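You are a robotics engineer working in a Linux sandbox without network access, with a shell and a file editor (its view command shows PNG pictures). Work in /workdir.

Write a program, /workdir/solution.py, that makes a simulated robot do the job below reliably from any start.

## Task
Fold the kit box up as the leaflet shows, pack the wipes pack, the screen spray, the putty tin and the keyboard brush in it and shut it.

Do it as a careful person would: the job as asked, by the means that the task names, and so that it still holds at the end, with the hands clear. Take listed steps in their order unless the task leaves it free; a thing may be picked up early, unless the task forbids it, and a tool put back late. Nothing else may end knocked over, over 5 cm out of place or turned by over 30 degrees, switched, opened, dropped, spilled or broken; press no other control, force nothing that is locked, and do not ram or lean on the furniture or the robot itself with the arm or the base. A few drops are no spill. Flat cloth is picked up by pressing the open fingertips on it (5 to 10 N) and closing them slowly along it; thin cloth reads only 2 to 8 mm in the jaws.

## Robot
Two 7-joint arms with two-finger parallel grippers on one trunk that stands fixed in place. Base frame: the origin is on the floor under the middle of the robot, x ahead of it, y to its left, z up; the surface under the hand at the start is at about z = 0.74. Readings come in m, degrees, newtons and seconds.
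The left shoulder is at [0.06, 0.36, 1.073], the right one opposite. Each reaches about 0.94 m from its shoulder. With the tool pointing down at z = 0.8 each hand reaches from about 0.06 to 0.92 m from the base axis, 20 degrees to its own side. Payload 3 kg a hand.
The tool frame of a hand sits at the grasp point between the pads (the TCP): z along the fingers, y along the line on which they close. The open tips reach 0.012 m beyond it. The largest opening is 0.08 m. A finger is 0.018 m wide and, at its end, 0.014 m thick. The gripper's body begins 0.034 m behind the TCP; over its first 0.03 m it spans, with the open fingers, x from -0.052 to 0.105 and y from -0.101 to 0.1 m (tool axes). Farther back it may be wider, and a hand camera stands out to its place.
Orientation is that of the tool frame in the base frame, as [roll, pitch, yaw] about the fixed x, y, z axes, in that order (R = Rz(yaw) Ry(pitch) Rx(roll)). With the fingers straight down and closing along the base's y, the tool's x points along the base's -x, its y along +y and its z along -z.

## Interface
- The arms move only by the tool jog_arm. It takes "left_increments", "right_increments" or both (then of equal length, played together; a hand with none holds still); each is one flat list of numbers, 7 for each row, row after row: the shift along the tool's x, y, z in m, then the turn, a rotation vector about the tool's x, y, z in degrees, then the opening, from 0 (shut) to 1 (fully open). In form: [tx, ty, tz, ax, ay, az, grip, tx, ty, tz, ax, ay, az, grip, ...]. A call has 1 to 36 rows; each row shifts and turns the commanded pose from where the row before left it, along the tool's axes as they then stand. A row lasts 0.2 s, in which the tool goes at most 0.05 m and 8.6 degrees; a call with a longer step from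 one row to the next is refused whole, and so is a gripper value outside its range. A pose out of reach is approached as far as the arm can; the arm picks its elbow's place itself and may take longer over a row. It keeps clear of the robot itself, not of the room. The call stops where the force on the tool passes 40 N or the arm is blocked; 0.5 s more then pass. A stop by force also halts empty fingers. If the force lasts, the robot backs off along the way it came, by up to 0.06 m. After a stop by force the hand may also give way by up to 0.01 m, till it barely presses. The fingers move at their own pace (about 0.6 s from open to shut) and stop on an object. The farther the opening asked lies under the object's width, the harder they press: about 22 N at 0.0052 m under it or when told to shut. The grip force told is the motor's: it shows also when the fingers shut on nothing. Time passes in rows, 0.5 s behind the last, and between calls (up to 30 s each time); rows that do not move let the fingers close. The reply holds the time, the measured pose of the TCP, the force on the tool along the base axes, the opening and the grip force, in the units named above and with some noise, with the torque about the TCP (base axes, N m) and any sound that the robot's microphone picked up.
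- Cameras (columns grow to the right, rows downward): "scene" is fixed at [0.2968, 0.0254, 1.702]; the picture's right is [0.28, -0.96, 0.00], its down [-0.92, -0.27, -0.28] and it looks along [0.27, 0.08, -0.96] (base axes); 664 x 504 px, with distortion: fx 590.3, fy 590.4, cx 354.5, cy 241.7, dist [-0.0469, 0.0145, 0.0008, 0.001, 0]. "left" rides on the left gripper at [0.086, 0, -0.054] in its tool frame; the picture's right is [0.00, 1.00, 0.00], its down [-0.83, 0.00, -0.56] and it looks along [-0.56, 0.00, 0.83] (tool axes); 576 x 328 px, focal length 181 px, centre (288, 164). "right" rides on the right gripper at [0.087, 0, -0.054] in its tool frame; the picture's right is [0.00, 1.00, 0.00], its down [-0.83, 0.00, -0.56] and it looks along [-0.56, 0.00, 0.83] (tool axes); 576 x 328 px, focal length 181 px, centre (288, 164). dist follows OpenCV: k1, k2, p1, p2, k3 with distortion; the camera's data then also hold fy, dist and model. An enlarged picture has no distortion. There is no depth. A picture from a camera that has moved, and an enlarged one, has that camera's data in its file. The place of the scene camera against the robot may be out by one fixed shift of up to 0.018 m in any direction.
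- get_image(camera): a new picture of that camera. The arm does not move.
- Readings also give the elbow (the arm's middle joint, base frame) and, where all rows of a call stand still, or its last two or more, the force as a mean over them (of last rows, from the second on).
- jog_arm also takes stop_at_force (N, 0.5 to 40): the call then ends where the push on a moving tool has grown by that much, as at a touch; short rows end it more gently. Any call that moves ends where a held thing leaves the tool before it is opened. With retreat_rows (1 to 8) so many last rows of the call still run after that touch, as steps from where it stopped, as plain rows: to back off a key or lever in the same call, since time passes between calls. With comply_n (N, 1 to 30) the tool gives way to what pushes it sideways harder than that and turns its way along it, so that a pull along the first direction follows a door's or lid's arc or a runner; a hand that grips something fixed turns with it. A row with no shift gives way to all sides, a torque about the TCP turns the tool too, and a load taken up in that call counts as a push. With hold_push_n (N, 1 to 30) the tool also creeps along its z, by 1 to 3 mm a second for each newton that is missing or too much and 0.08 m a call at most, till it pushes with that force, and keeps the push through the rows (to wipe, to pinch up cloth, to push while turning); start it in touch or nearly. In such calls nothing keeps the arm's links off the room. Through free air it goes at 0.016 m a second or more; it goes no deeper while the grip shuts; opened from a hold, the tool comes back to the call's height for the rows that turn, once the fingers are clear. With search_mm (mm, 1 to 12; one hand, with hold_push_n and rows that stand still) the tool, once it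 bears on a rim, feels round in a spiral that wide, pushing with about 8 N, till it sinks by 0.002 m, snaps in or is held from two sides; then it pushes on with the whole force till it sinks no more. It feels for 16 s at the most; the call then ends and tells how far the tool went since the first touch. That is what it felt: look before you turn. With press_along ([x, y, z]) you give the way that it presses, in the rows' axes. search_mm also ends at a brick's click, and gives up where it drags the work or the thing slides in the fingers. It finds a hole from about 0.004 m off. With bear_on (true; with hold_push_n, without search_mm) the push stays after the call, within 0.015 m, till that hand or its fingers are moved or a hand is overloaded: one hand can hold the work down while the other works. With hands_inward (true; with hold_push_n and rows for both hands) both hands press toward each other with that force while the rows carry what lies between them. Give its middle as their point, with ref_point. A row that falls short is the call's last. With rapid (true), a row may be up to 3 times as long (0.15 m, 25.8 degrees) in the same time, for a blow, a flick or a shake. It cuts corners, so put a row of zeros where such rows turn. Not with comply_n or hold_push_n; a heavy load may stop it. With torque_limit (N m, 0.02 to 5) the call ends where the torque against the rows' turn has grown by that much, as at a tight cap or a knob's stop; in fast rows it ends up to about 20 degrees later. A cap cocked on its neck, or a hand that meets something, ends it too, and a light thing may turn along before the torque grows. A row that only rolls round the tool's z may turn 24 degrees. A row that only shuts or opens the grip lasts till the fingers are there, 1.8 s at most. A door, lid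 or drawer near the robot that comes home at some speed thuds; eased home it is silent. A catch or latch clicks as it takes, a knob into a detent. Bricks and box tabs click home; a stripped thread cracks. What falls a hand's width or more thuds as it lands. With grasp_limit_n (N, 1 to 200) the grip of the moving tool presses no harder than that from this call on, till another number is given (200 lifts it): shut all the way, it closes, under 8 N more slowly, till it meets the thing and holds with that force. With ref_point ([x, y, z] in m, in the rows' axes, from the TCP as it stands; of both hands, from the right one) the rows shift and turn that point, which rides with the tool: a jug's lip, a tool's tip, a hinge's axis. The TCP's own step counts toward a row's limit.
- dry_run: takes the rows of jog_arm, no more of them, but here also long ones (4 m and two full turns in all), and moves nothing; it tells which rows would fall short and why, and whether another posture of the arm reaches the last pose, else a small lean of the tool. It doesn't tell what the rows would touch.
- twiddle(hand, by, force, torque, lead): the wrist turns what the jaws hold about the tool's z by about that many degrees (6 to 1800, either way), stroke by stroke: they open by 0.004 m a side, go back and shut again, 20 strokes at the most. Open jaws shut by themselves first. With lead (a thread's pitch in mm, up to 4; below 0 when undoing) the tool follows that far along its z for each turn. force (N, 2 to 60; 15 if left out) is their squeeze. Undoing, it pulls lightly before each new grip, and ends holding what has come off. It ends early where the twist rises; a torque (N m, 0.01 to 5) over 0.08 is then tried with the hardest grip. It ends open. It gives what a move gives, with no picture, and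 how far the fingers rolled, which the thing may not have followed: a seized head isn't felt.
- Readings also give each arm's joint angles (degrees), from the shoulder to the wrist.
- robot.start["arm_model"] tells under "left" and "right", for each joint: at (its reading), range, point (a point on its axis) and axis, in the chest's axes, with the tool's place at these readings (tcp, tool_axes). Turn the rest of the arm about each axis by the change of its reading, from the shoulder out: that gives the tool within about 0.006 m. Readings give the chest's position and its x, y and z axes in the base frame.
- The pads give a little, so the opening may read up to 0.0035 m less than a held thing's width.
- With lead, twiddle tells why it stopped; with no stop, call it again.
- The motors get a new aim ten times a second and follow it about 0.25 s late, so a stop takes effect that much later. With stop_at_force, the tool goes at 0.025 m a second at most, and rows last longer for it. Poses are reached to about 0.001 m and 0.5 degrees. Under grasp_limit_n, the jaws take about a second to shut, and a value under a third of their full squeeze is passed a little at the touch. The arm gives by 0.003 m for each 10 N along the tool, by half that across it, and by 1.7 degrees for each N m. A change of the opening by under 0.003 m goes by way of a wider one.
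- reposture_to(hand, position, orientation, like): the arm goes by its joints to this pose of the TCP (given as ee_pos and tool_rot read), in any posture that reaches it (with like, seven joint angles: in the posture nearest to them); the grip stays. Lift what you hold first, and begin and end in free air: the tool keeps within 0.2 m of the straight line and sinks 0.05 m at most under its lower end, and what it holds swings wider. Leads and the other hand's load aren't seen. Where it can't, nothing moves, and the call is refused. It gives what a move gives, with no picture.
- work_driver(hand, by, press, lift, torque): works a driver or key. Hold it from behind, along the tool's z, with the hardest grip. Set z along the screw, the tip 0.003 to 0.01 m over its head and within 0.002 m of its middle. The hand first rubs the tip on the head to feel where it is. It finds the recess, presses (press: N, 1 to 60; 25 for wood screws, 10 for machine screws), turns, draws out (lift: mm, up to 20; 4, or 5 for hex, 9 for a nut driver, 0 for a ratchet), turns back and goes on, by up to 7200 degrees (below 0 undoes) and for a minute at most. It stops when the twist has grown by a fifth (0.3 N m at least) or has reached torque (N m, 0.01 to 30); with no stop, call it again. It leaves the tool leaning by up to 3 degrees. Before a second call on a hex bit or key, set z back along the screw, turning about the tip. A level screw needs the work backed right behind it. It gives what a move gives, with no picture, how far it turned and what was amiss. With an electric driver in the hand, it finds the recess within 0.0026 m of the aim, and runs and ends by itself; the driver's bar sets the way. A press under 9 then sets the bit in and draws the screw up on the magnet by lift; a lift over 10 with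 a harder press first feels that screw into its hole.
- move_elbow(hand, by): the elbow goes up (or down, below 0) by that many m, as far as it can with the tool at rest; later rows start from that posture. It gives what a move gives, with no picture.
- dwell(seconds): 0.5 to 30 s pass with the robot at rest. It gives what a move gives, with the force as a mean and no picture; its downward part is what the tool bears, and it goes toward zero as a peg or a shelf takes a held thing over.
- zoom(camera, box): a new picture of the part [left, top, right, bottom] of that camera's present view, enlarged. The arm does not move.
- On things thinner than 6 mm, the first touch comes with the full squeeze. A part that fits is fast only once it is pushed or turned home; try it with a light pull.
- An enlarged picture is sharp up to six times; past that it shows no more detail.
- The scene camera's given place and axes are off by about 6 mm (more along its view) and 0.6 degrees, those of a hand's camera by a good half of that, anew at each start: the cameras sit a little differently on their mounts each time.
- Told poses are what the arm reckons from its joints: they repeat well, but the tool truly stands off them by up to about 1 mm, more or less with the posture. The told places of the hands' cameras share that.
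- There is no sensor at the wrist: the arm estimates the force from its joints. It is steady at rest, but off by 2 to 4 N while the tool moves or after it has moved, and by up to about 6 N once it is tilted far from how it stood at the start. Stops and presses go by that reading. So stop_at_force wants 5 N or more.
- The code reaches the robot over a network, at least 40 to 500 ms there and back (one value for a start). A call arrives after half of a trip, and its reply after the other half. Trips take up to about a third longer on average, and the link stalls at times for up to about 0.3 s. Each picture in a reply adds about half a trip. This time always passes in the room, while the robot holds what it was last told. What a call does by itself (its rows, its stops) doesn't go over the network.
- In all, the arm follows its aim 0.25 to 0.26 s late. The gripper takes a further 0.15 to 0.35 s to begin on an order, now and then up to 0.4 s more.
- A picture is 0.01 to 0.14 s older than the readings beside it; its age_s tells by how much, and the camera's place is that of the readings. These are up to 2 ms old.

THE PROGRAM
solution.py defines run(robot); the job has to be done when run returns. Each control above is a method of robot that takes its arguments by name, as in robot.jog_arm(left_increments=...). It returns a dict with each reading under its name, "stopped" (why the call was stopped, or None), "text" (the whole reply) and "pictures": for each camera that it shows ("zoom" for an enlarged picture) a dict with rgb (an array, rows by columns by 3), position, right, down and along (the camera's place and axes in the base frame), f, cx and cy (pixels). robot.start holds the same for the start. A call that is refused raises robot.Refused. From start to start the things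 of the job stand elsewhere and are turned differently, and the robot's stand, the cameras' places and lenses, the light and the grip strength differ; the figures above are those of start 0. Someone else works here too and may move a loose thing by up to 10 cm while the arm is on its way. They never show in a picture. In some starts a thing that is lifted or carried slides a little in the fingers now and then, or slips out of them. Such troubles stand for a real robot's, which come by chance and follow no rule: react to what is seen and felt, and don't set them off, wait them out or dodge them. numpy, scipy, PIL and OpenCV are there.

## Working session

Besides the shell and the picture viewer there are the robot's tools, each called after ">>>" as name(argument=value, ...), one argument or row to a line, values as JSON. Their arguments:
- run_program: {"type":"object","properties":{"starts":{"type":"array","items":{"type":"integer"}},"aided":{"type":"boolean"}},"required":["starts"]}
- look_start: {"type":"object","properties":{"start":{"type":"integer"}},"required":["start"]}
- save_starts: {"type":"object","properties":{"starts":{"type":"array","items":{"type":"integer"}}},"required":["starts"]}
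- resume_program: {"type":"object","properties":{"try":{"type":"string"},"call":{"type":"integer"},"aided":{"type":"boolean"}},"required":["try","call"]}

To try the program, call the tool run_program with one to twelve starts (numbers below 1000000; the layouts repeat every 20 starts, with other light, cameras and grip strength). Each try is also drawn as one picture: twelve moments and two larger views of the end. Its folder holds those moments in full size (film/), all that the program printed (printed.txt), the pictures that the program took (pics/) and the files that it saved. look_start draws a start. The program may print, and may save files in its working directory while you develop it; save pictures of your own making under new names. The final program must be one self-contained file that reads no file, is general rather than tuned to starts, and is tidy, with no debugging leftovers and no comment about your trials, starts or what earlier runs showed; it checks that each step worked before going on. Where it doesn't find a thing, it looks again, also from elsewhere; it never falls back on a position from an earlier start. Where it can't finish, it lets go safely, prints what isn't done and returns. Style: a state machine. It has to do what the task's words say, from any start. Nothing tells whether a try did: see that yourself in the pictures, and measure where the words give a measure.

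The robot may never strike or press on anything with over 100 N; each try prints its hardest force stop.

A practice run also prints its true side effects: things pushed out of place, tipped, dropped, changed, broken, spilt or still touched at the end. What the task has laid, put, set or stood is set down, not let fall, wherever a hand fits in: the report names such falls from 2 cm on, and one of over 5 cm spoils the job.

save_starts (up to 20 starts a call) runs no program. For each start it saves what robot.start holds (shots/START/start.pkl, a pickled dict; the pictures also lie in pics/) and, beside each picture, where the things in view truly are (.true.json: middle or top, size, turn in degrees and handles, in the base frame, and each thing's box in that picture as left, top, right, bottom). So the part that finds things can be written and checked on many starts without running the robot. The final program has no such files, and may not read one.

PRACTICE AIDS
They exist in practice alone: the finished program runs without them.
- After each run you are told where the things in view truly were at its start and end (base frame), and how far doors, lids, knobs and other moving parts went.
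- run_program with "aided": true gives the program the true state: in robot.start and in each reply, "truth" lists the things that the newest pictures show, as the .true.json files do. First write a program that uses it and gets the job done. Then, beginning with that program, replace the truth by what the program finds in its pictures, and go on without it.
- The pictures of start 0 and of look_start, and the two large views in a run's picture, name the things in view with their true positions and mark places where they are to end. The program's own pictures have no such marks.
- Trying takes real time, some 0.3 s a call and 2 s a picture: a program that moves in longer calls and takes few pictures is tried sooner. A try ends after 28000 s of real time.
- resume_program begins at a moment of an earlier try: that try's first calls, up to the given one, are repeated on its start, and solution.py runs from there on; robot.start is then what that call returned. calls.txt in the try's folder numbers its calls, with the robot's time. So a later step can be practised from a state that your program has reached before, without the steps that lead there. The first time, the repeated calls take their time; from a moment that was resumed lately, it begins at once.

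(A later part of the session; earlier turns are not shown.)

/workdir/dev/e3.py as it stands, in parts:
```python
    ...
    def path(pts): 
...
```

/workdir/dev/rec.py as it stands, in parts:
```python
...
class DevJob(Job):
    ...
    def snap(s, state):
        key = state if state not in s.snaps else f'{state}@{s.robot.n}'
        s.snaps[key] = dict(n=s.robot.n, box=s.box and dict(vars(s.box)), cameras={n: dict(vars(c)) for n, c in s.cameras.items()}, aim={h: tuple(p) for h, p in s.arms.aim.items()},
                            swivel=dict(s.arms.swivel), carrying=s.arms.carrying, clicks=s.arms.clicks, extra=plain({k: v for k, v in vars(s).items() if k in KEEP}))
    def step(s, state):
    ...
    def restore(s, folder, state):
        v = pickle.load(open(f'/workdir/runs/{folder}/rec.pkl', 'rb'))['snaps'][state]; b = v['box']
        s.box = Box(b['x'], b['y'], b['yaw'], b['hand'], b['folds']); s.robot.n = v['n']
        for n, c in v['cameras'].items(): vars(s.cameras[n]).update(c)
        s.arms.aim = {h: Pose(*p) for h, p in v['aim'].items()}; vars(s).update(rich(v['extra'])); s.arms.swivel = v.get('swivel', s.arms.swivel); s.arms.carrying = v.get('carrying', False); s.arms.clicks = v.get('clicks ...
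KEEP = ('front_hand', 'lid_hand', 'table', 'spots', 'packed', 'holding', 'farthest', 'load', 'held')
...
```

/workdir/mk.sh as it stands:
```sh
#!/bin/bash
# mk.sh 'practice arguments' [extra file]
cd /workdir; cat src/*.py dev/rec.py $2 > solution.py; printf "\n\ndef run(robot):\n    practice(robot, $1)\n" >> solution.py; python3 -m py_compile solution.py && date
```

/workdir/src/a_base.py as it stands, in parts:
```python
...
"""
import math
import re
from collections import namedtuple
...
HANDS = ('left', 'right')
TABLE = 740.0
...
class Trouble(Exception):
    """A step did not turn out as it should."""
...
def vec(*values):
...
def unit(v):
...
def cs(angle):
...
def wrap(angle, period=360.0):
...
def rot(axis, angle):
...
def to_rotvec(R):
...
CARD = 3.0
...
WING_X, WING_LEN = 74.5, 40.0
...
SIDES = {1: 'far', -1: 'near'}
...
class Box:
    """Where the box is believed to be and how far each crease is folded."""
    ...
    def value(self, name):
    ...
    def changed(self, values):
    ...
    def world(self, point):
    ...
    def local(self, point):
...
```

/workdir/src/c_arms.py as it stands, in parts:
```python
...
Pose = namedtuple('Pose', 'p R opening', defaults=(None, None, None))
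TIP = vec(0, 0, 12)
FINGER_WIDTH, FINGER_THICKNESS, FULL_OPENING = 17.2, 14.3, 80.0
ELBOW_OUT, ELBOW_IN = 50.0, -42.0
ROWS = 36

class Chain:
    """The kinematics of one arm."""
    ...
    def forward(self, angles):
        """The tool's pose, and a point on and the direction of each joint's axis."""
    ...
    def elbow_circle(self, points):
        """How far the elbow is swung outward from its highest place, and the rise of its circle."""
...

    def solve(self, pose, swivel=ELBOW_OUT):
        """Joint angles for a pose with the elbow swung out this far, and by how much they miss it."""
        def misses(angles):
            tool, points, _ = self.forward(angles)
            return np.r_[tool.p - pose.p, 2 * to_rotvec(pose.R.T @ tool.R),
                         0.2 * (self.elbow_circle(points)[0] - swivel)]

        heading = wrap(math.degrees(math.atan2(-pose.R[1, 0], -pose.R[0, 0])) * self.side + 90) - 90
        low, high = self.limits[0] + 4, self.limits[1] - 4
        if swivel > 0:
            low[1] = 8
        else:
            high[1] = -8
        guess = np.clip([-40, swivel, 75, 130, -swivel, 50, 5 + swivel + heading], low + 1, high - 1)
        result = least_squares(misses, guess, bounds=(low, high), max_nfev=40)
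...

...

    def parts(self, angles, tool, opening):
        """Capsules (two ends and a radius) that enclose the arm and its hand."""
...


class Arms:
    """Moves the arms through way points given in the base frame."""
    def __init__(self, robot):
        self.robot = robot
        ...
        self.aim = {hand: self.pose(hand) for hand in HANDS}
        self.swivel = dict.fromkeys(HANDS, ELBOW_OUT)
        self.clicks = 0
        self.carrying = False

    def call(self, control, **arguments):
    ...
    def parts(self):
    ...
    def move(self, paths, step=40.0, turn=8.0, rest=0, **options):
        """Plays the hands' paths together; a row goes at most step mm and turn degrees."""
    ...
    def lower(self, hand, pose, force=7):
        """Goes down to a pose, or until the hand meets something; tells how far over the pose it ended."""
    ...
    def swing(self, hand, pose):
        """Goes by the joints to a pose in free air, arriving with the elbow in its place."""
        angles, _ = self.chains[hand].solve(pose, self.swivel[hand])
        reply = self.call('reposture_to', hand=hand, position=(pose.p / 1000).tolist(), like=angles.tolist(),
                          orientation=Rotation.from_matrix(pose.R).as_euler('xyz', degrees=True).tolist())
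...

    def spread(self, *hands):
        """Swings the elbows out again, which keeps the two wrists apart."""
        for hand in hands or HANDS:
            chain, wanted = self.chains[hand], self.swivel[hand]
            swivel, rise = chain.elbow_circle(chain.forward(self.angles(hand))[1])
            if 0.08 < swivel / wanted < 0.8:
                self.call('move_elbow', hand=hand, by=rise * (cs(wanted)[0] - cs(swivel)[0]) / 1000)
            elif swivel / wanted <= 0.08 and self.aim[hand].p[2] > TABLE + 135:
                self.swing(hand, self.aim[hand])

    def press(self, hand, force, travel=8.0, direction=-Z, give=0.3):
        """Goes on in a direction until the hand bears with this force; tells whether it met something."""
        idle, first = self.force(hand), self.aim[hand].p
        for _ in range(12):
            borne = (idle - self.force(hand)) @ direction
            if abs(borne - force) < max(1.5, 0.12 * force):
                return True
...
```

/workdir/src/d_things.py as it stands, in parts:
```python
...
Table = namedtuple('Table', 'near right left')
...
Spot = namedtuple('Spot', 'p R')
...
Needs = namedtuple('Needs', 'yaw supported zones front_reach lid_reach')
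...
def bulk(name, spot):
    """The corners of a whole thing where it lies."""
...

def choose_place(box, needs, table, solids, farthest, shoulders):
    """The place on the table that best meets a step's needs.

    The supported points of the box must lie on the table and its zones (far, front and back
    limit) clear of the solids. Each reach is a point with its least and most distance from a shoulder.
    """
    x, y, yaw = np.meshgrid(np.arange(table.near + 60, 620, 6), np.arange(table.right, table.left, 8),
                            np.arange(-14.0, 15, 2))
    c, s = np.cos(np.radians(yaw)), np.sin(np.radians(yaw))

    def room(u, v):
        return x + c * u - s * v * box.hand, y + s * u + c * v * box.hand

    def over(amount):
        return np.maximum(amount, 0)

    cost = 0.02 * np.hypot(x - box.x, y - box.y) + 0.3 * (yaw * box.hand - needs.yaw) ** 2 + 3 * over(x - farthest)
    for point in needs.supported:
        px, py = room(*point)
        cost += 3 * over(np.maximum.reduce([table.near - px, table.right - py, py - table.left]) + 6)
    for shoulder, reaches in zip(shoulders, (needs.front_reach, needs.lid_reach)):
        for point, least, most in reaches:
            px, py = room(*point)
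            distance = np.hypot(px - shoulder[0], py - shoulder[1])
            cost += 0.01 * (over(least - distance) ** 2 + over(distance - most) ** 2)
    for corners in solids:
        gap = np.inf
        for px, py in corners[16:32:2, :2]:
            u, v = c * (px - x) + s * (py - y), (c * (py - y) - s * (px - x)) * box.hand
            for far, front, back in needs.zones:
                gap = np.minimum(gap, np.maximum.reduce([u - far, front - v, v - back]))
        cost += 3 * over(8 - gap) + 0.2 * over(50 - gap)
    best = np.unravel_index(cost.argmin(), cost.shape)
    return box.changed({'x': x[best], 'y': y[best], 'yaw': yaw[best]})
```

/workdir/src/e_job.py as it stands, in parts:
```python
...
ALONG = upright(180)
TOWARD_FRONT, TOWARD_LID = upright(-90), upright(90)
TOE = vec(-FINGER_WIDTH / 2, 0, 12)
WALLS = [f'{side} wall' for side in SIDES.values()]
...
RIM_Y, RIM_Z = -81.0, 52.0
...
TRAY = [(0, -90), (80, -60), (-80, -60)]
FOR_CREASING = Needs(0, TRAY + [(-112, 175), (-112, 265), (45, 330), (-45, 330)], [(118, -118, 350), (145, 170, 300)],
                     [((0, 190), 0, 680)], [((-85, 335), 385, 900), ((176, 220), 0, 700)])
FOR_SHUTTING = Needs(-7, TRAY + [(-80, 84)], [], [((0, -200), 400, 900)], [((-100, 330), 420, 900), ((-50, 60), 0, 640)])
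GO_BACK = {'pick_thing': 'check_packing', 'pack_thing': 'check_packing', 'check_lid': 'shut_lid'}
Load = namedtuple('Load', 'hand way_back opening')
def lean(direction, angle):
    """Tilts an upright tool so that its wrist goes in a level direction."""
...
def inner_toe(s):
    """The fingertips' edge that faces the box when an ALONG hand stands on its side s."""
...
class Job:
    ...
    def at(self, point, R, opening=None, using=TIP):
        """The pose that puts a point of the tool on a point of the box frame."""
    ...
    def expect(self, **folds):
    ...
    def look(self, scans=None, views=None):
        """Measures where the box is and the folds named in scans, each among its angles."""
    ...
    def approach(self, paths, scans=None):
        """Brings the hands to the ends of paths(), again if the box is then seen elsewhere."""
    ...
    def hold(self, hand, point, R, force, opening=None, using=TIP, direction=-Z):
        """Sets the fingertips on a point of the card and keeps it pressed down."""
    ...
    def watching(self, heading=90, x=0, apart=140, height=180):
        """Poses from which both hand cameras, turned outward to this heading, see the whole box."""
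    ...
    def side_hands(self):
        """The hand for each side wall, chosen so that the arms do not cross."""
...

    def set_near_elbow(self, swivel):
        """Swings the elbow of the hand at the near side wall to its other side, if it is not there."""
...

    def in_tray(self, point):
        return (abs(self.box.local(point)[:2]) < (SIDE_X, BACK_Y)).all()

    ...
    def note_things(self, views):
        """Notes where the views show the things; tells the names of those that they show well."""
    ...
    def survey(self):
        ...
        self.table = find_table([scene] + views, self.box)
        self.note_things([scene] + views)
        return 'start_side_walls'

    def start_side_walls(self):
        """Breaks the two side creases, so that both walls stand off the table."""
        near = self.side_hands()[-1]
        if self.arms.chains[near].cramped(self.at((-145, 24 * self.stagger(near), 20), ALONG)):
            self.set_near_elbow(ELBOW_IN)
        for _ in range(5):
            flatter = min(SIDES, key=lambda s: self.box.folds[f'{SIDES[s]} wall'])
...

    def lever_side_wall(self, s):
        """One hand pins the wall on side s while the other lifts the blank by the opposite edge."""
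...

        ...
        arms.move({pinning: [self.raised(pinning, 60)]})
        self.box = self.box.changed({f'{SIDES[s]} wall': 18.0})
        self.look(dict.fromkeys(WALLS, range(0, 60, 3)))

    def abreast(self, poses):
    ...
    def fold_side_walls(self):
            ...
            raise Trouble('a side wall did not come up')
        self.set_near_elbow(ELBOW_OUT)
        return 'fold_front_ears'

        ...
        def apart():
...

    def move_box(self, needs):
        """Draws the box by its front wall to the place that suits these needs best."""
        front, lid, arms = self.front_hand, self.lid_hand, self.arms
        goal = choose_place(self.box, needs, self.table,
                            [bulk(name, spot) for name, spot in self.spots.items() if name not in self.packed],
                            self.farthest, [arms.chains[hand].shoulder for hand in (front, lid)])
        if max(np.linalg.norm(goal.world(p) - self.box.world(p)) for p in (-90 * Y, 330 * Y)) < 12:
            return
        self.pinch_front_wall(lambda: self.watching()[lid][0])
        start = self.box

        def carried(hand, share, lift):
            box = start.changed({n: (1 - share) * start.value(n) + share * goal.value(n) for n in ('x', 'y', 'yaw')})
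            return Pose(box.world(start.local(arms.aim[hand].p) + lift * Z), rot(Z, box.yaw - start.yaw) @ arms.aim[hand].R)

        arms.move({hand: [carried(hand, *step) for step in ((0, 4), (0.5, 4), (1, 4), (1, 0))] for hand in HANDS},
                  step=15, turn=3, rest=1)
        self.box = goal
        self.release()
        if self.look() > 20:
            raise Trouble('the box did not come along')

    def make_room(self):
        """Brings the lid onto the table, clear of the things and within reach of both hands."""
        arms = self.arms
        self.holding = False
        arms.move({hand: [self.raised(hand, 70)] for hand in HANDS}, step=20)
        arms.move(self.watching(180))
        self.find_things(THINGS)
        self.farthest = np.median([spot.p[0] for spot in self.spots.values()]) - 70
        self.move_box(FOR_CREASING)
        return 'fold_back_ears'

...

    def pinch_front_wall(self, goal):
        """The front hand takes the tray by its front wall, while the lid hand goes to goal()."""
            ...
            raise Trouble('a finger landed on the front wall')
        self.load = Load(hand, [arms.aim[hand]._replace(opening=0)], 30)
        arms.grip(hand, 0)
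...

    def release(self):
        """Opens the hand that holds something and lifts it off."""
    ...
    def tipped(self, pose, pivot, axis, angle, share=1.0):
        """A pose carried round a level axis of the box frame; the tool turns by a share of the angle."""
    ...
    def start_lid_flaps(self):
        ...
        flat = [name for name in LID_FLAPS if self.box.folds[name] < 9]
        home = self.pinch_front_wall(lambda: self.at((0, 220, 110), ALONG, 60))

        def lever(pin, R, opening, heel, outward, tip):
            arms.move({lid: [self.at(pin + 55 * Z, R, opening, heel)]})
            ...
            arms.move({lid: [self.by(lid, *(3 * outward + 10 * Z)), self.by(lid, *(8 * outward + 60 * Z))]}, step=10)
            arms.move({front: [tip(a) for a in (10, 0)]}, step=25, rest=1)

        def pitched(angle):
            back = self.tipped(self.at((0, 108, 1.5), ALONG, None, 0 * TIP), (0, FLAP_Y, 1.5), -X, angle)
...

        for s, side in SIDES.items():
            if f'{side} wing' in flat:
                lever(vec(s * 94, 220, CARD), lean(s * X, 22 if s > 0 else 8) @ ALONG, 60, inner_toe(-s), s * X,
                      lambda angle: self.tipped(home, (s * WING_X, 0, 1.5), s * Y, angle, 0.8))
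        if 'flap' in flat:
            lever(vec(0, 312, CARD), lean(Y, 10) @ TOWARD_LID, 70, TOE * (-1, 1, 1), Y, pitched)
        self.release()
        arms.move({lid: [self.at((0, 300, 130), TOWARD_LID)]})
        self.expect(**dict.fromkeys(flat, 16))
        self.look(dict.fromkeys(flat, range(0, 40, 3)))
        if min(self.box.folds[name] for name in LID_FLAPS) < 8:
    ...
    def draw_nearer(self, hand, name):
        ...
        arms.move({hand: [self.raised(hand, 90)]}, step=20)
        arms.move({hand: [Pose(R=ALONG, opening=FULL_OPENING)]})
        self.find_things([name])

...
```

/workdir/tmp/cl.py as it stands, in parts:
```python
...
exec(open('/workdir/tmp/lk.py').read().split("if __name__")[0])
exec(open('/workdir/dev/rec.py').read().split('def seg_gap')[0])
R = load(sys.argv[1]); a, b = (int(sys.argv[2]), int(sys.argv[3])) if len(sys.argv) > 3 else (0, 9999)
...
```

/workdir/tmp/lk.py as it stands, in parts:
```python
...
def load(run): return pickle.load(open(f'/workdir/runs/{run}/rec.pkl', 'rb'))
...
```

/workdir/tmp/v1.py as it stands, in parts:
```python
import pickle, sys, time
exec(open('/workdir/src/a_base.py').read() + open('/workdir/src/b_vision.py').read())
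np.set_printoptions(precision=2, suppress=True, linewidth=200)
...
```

```bash
cd /workdir && cat > tmp/j5.py <<'EOF'
exec(open('/workdir/tmp/lk.py').read().split("if __name__")[0])
R = load('082_start0'); ch = Chain('right', R['start'])
for place in ((390,-140,0),(400,-100,-4),(410,-60,-6)):
  box = Box(*place)
  for px, pz in ((0, 26), (40, 30)):
    for tilt, ln in ((50, 40), (45, 23), (45, 10)):
        row = []
        for sw in (35, 50, 65, 80):
            tip = vec(-74.5, 0, 1.5) + rot(-Y, tilt) @ (vec(px, -81, pz) - vec(-74.5, 0, 1.5)); Rt = lean(-X, ln) @ ALONG
            q, e = ch.solve(Pose(box.world(tip - Rt @ TIP), box.axes @ Rt), sw); row.append(f'{q[3]:.0f}/{q[4]:.0f}/{q[5]:.0f}/{q[6]:.0f}' + ('!' if e > 2 else ' '))
        print(place, px, tilt, ln, 'd', round(np.linalg.norm((box.world(tip) - ch.shoulder)[:2])), *row)
EOF
python3 tmp/j5.py
```

```text
(390, -140, 0) 0 50 40 d 317 170/-127/49/115! 170/-127/49/115! 170/-127/50/115! 170/-127/50/115!
(390, -140, 0) 0 45 23 d 322 168/-116/38/112  170/-118/51/105  170/-118/56/102  170/-118/59/100!
(390, -140, 0) 0 45 10 d 322 165/-93/35/91  165/-97/48/89  166/-102/62/87  167/-107/76/84 
(390, -140, 0) 40 50 40 d 337 170/-122/44/115! 170/-122/44/115! 170/-123/45/115! 170/-123/45/115!
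(390, -140, 0) 40 45 23 d 345 167/-106/37/103  168/-109/50/98  169/-112/63/93  170/-116/75/88 
(390, -140, 0) 40 45 10 d 345 164/-82/36/81  163/-89/50/83  163/-94/64/82  164/-100/78/81 
(400, -100, -4) 0 50 40 d 342 170/-130/83/115! 170/-130/84/115! 170/-130/85/115! 170/-130/86/115!
(400, -100, -4) 0 45 23 d 347 165/-111/52/115  165/-112/56/114  166/-116/68/109  167/-121/81/103 
(400, -100, -4) 0 45 10 d 347 161/-89/37/100  161/-95/51/99  161/-100/65/98  162/-105/78/95 
(400, -100, -4) 40 50 40 d 360 170/-124/76/115! 170/-125/76/115! 170/-125/77/115! 170/-125/78/115!
(400, -100, -4) 40 45 23 d 368 163/-101/42/110  163/-105/55/107  164/-109/69/103  165/-114/81/99 
(400, -100, -4) 40 45 10 d 368 160/-80/39/91  159/-87/52/93  159/-93/66/93  159/-99/80/91 
(410, -60, -6) 0 50 40 d 372 168/-139/99/115! 168/-139/100/115  168/-140/101/115  168/-140/101/115 
(410, -60, -6) 0 45 23 d 376 160/-110/67/115! 160/-111/70/115  160/-112/72/115  162/-117/84/110 
(410, -60, -6) 0 45 10 d 376 156/-86/39/105  156/-92/53/105  156/-98/66/104  157/-103/80/102 
(410, -60, -6) 40 50 40 d 388 166/-129/92/115! 167/-129/93/115  167/-130/94/115  167/-130/95/115 
(410, -60, -6) 40 45 23 d 395 157/-97/45/115  158/-102/58/112  159/-107/72/109  160/-112/85/105 
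(410, -60, -6) 40 45 10 d 395 155/-77/41/96  154/-85/54/99  154/-92/68/99  154/-98/81/98 
```

View /workdir/shots/10/pics/000_scene.png

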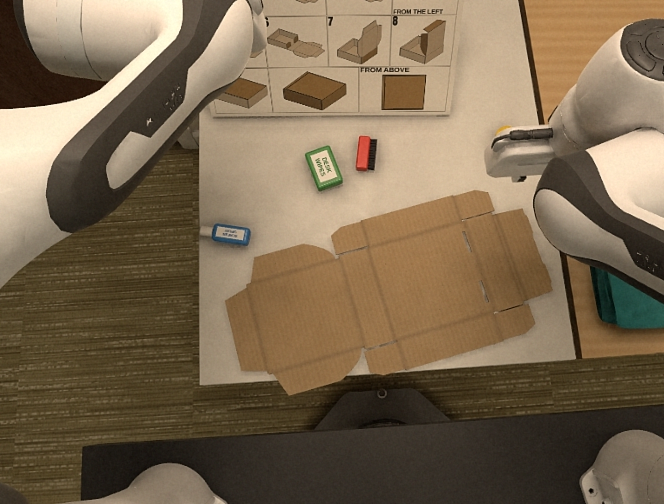

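```bash
cd /workdir && cp -r src tmp/src_082 && python3 - <<'EOF'
import re
def sub(path, old, new, count=1):
    s = open(path).read()
    assert s.count(old) >= 1, (path, old[:60])
    if count == 1: assert s.count(old) == 1, ('many', old[:60])
    open(path, 'w').write(s.replace(old, new))
def cut(path, a, b, new=''):
    s = open(path).read(); i = s.index(a); j = s.index(b, i) if b else len(s)
    open(path, 'w').write(s[:i] + new + s[j:])

A = 'src/c_arms.py'
sub(A, "ELBOW_OUT, ELBOW_IN = 50.0, -42.0\n", "ELBOW_OUT = 50.0\n")
cut(A, "    def solve(self, pose, swivel", "    def parts(self, angles, tool", '''    def solve(self, pose):
        """Joint angles for a pose with the elbow swung out."""
        def misses(angles):
            tool, points, _ = self.forward(angles)
            return np.r_[tool.p - pose.p, 2 * to_rotvec(pose.R.T @ tool.R),
                         0.2 * (self.elbow_circle(points)[0] - ELBOW_OUT)]

        heading = wrap(math.degrees(math.atan2(-pose.R[1, 0], -pose.R[0, 0])) * self.side + 90) - 90
        low, high = self.limits[0] + 4, self.limits[1] - 4
        low[1] = 8
        guess = np.clip([-40, ELBOW_OUT, 75, 130, -ELBOW_OUT, 50, 5 + ELBOW_OUT + heading], low + 1, high - 1)
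        return least_squares(misses, guess, bounds=(low, high), max_nfev=40).x

''')
sub(A, "        self.swivel = dict.fromkeys(HANDS, ELBOW_OUT)\n", "")
sub(A, '''arriving with the elbow in its place."""
        angles, _ = self.chains[hand].solve(pose, self.swivel[hand])
''', '''arriving with the elbow swung out."""
        angles = self.chains[hand].solve(pose)
''')
cut(A, "    def spread(self, *hands):", "    def press(self", '''    def spread(self, *hands):
        """Swings the elbows of free hands out again, which keeps the two wrists apart."""
        for hand in hands or HANDS:
            chain, pose = self.chains[hand], self.aim[hand]
            swivel, rise = chain.elbow_circle(chain.forward(self.angles(hand))[1])
            if 4 < swivel < 0.8 * ELBOW_OUT:
                self.call('move_elbow', hand=hand, by=rise * (cs(ELBOW_OUT)[0] - cs(swivel)[0]) / 1000)
            elif swivel <= 4:
                high = pose._replace(p=vec(*pose.p[:2], max(pose.p[2], TABLE + 200)))
                with contextlib.suppress(Trouble):
                    self.move({hand: [high]})
                outward = (pose.p - chain.shoulder) * (1, 1, 0)
                self.swing(hand, high._replace(p=high.p + unit(outward) * max(0, 380 - np.linalg.norm(outward))))
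                self.move({hand: [pose._replace(p=vec(*self.aim[hand].p[:2], pose.p[2] + 60)), pose]})

''')
sub('src/a_base.py', "import math\n", "import contextlib\nimport math\n")

D = 'src/d_things.py'
cut(D, "def choose_place(", None, '''def choose_place(box, needs, table, solids, farthest, shoulders):
    """The place on the table that best meets a step's needs, or None if the box may as well stay.

    The supported points of the box must lie on the table and its zones (far, front and back limit)
    clear of the solids and the bench. Each reach is a point with its least and most distance from a shoulder.
    """
    wanted = box.yaw if needs.yaw is None else needs.yaw * box.hand

    def over(amount):
        return np.maximum(amount, 0)

    def cost(x, y, yaw):
        c, s = np.cos(np.radians(yaw)), np.sin(np.radians(yaw))

        def room(u, v):
            return x + c * u - s * v * box.hand, y + s * u + c * v * box.hand

        total = 0.02 * np.hypot(x - box.x, y - box.y) + 0.2 * (yaw - wanted) ** 2 + 3 * over(x - farthest)
        for px, py in (room(*point) for point in needs.supported):
            total += 3 * over(np.maximum.reduce([table.near - px, table.right - py, py - table.left]) + 6)
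        for _, py in (room(0, end) for zone in needs.zones for end in zone[1:]):
            total += 3 * over(table.right - 25 - py)
        for shoulder, reaches in zip(shoulders, (needs.front_reach, needs.lid_reach)):
            for point, least, most in reaches:
                px, py = room(*point)
                distance = np.hypot(px - shoulder[0], py - shoulder[1])
                total += 0.04 * (over(least - distance) ** 2 + over(distance - most) ** 2)
        for corners in solids:
            gap = np.inf
            for px, py in corners[16:32:2, :2]:
                u, v = c * (px - x) + s * (py - y), (c * (py - y) - s * (px - x)) * box.hand
                for far, front, back in needs.zones:
                    gap = np.minimum(gap, np.maximum.reduce([u - far, front - v, v - back]))
            total += 3 * over(8 - gap) + 0.1 * over(50 - gap)
        return total

    grid = np.meshgrid(np.arange(table.near + 60, 620, 6), np.arange(table.right, table.left, 8),
                       wanted + np.arange(-14.0, 15, 2))
    costs = cost(*grid)
    if cost(box.x, box.y, box.yaw) < costs.min() + 6:
        return None
    return box.changed({name: values.flat[costs.argmin()] for name, values in zip(('x', 'y', 'yaw'), grid)})
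''')

E = 'src/e_job.py'
cut(E, "FOR_CREASING = Needs(", "GO_BACK =", '''FOR_FOLDING = Needs(
    None, TRAY + [(-110, 24), (-110, -24), (42, 165), (0, -190)], [(150, -40, 40), (128, -215, 137), (115, 0, 331)],
    [((-145, -24), 335, 900), ((-110, -115), 350, 900), ((0, -200), 355, 900), ((-42, -215), 335, 900)],
    [((-145, 24), 335, 900), ((42, 116), 340, 900)])
FOR_CREASING = Needs(
    0, TRAY + [(-112, 175), (-112, 265), (45, 330), (-45, 330)], [(118, -114, 350), (145, 170, 300)],
    [((0, 190), 0, 680), ((0, -81), 395, 900)],
    [((-86, 220), 350, 900), ((-68, 260), 365, 900), ((0, 330), 350, 900), ((176, 220), 0, 700)])
FOR_SHUTTING = Needs(
    -7, TRAY + [(-80, 84)], [], [((0, -200), 400, 900)], [((-100, 330), 420, 900), ((-50, 60), 0, 640)])
''')
cut(E, "    def set_near_elbow(self", "    def in_tray(self")
sub(E, "        self.set_near_elbow(ELBOW_OUT)\n", "")
sub(E, '''        self.note_things([scene] + views)
        return 'start_side_walls'
''', '''        self.note_things([scene] + views)
        return 'place_blank'

    def place_blank(self):
        """Slides the blank to where both hands have room to work on it, unless it lies there already."""
        self.farthest = max(self.box.x, self.table.near + 200)
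        self.move_box(FOR_FOLDING)
        return 'start_side_walls'
''')
cut(E, "        near = self.side_hands()[-1]\n        if self.arms.chains[near].cramped", "    def lever_side_wall", '''        for _ in range(4):
            flat = [s for s, side in SIDES.items() if self.box.folds[f'{side} wall'] < 7]
            if not flat:
                return 'fold_side_walls'
            self.lever_side_wall(flat[0])
        raise Trouble('a side wall still lies flat')

''')
sub(E, '''        self.box = self.box.changed({f'{SIDES[s]} wall': 18.0})
        self.look(dict.fromkeys(WALLS, range(0, 60, 3)))
''', '''        self.box = self.box.changed({f'{SIDES[s]} wall': 14.0})
        self.look({wall: range(0, 60, 3) for wall in WALLS if self.box.folds[wall]})
''')
cut(E, "    def move_box(self, needs):", "    def make_room(self):", '''    def move_box(self, needs):
        """Takes the box to the place that suits these needs best: the tray by its wall, the blank by pressing."""
        front, lid, arms = self.front_hand, self.lid_hand, self.arms
        goal = choose_place(self.box, needs, self.table,
                            [bulk(name, spot) for name, spot in self.spots.items() if name not in self.packed],
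                            self.farthest, [arms.chains[hand].shoulder for hand in (front, lid)])
        if goal is None:
            return
        if self.box.folds['front']:
            lift = 4
            self.pinch_front_wall(lambda: self.watching()[lid][0])
        else:
            lift = 0
            self.approach(lambda: {front: [self.at((0, -30, 70), TOWARD_FRONT, FULL_OPENING)],
                                   lid: self.watching()[lid]})
            self.hold(front, vec(0, -30, CARD), TOWARD_FRONT, 10)
            self.load = Load(front, [arms.aim[front]], FULL_OPENING)
        start = self.box

        def carried(hand, share, height):
            box = start.changed({n: (1 - share) * start.value(n) + share * goal.value(n) for n in ('x', 'y', 'yaw')})
            pose = arms.aim[hand]
            return Pose(box.world(start.local(pose.p) + height * Z), rot(Z, box.yaw - start.yaw) @ pose.R)

        steps = (0, lift), (0.5, lift), (1, lift), (1, 0)
        arms.move({hand: [carried(hand, *step) for step in steps] for hand in HANDS}, step=15, turn=3, rest=1)
        self.box = goal
        self.release()
        if self.look() > 20:
            raise Trouble('the box did not come along')

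''')
cut(E, "    def pinch_front_wall(self, goal):", "        self.load = Load(hand, [arms.aim[hand]._replace(opening=0)], 30)", '''    def pinch_front_wall(self, goal, x=0):
        """The front hand takes the tray by its front wall at x, while the lid hand goes to goal()."""
        hand, arms = self.front_hand, self.arms
        self.approach(lambda: {hand: [self.at((x, RIM_Y, 85), ALONG, 30)], self.lid_hand: [goal()]})
        arms.move({hand: [self.at((x, RIM_Y, 65), ALONG)]})
        if arms.lower(hand, self.at((x, RIM_Y, 26 + x / 10), ALONG), 12) > 5:
            raise Trouble('a finger landed on the front wall')
''')
cut(E, "        home = self.pinch_front_wall(lambda: self.at((0, 220, 110), ALONG, 60))\n", "        def lever(pin", "\n")
cut(E, "        for s, side in SIDES.items():\n            if f'{side} wing' in flat:", "        arms.move({lid: [self.at((0, 300, 130), TOWARD_LID)]})", '''        def lever_wing(s, tilt, share):
            lever(vec(s * 94, 220, CARD), lean(s * X, tilt) @ ALONG, 60, inner_toe(-s), s * X,
                  lambda angle: self.tipped(home, (s * WING_X, 0, 1.5), s * Y, angle, share))

        def waiting():
            return self.at((0, 220, 110), ALONG, 60)

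        if 'near wing' in flat:
            home = self.pinch_front_wall(waiting, 46)
            lever_wing(-1, 8, 0.4)
            self.release()
        if set(flat) - {'near wing'}:
            home = self.pinch_front_wall(waiting)
            if 'far wing' in flat:
                lever_wing(1, 22, 0.8)
            if 'flap' in flat:
                lever(vec(0, 312, CARD), lean(Y, 10) @ TOWARD_LID, 70, TOE * (-1, 1, 1), Y, pitched)
            self.release()
''')
sub(E, '''            arms.move({front: [tip(a) for a in (10, 0)]}, step=25, rest=1)
''', '''            arms.move({front: [tip(a) for a in (10, 0)]}, step=25, rest=1)
            self.box = self.box.changed({name: 16})
''')
sub(E, "        def lever(pin, R, opening, heel, outward, tip):", "        def lever(name, pin, R, opening, heel, outward, tip):")
sub(E, "            lever(vec(s * 94, 220, CARD),", "            lever(f'{SIDES[s]} wing', vec(s * 94, 220, CARD),")
sub(E, "lever(vec(0, 312, CARD),", "lever('flap', vec(0, 312, CARD),")
sub(E, "        self.expect(**dict.fromkeys(flat, 16))\n", "")
sub(E, '''        arms.move({hand: [Pose(R=ALONG, opening=FULL_OPENING)]})
''', '''        arms.move({hand: [Pose(arms.aim[hand].p + 90 * unit(way), ALONG, FULL_OPENING)]})
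''')

R = 'dev/rec.py'
sub(R, "swivel=dict(s.arms.swivel), ", "")
sub(R, " s.arms.swivel = v.get('swivel', s.arms.swivel);", "")
EOF
cat > tmp/pl.py <<'EOF'
import glob, pickle, sys, time
exec(''.join(open(f).read() for f in sorted(glob.glob('/workdir/src/*.py'))))
sys.path.insert(0, '/workdir/tmp'); from lay import LAY
POSES = pickle.load(open('/workdir/tmp/truth.pkl', 'rb'))['poses']; TB = pickle.load(open('/workdir/tmp/tables.pkl', 'rb'))
class R: pass
for i in range(20):
    r = R(); r.start = pickle.load(open(f'/workdir/shots/{i}/start.pkl', 'rb')); arms = Arms(r)
    x, y, yaw = POSES[i]; box = Box(x, y, wrap(yaw, 180), -1 if i == 12 else 1); T = Table(*TB[i][0]) if i != 14 else Table(345, -240, 360)
    spots = {n: Spot(*s) for n, s in TB[i][1].items()}; sol = [bulk(n, s) for n, s in spots.items()]
    far = np.median([s.p[0] for s in spots.values()]) - 70; lid, front = HANDS[::box.hand]; sh = [arms.chains[h].shoulder for h in (front, lid)]
    out = f'{i} ({x:.0f},{y:.0f},{box.yaw:.0f})'
    for needs, so, f in ((FOR_FOLDING, sol, max(box.x, T.near + 200)), (FOR_CREASING, sol, far), (FOR_SHUTTING, [], far)):
        g = choose_place(box, needs, T, so, f, sh); box = g or box
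        short = [max(least - np.linalg.norm((box.world((*p, 0)) - s)[:2]), np.linalg.norm((box.world((*p, 0)) - s)[:2]) - most) for s, rs in zip(sh, (needs.front_reach, needs.lid_reach)) for p, least, most in rs]
        gap = min([max(u - fa, fr - v, v - ba) for c in so for u, v, _ in box.local(c) for fa, fr, ba in needs.zones] + [99])
        out += (f' -> ({g.x:.0f},{g.y:.0f},{g.yaw:.0f})' if g else ' stay') + f' short{max(short):.0f}#{np.argmax(short)} gap{gap:.0f}'
    print(out)
EOF
python3 tmp/pl.py
```

```text
0 (513,23,28) stay short-111#0 gap12 -> (472,-23,0) short-1#3 gap52 -> (538,-23,-7) short-1#1 gap99
1 (564,41,-6) stay short-122#4 gap43 -> (514,-45,0) short-1#0 gap89 -> (532,-53,-7) short1#1 gap99
2 (528,45,30) -> (490,19,30) short-91#0 gap51 -> (478,-13,0) short0#0 gap73 -> (538,-13,-7) short-1#1 gap99
3 (422,-13,18) -> (374,37,18) short-3#1 gap49 -> (428,-115,4) short7#3 gap9 -> (500,-155,-7) short0#1 gap99
4 (556,-32,25) stay short-113#0 gap22 -> (514,-130,0) short-14#5 gap20 -> (514,-130,-7) short-3#1 gap99
5 (416,-25,-17) -> (420,45,-15) short-0#3 gap45 -> (420,-115,0) short2#3 gap43 -> (504,-147,-7) short0#1 gap99
6 (437,152,-19) -> (414,14,-11) short14#3 gap2 -> (426,-98,0) short7#3 gap11 -> (510,-130,-7) short1#1 gap99
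7 (517,-40,22) -> (466,-82,22) short-10#0 gap51 -> (466,-82,0) short-19#3 gap93 -> (520,-106,-7) short-0#1 gap99
8 (433,-17,15) stay short-10#1 gap35 -> (426,-135,0) short2#1 gap39 -> (510,-135,-7) short-1#1 gap99
9 (545,-61,32) -> (508,-63,32) short-58#0 gap26 -> (532,-143,4) short-12#5 gap11 -> (532,-143,-7) short-24#1 gap99
10 (390,-70,12) -> (366,44,12) short1#1 gap19 -> (426,-164,6) short3#1 gap9 -> (486,-188,-7) short-2#1 gap99
11 (533,-30,18) stay short-94#1 gap24 -> (492,-32,0) short-6#0 gap51 -> (534,-40,-7) short1#1 gap99
12 (458,203,-19) -> (444,73,-19) short2#1 gap21 -> (420,121,0) short2#1 gap41 -> (498,161,7) short-0#1 gap99
13 (544,-60,17) -> (490,-62,17) short-40#1 gap51 -> (490,-118,0) short-41#5 gap56 -> (514,-126,-7) short-1#1 gap99
14 (475,51,24) stay short-96#1 gap29 -> (477,-136,0) short-46#1 gap56 -> (507,-144,-7) short-1#1 gap99
15 (556,-95,22) -> (514,-105,22) short-39#0 gap33 -> (514,-169,0) short2#5 gap12 -> (514,-169,-7) short-18#1 gap99
16 (498,20,6) stay short-74#1 gap17 -> (466,-38,0) short-0#3 gap16 -> (532,-54,-7) short0#1 gap99
17 (512,-153,10) -> (484,-131,10) short0#1 gap47 -> (484,-131,0) short-41#5 gap59 -> (508,-139,-7) short-1#1 gap99
18 (449,-73,22) stay short-2#0 gap19 -> (450,-75,0) short-2#3 gap48 -> (522,-99,-7) short-1#1 gap99
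19 (475,-47,25) stay short-38#0 gap10 -> (420,-117,0) short1#3 gap53 -> (504,-149,-7) short-1#1 gap99
```

```bash
cd /workdir && ./mk.sh "tries=3"
```

```text
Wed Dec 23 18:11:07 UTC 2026
```

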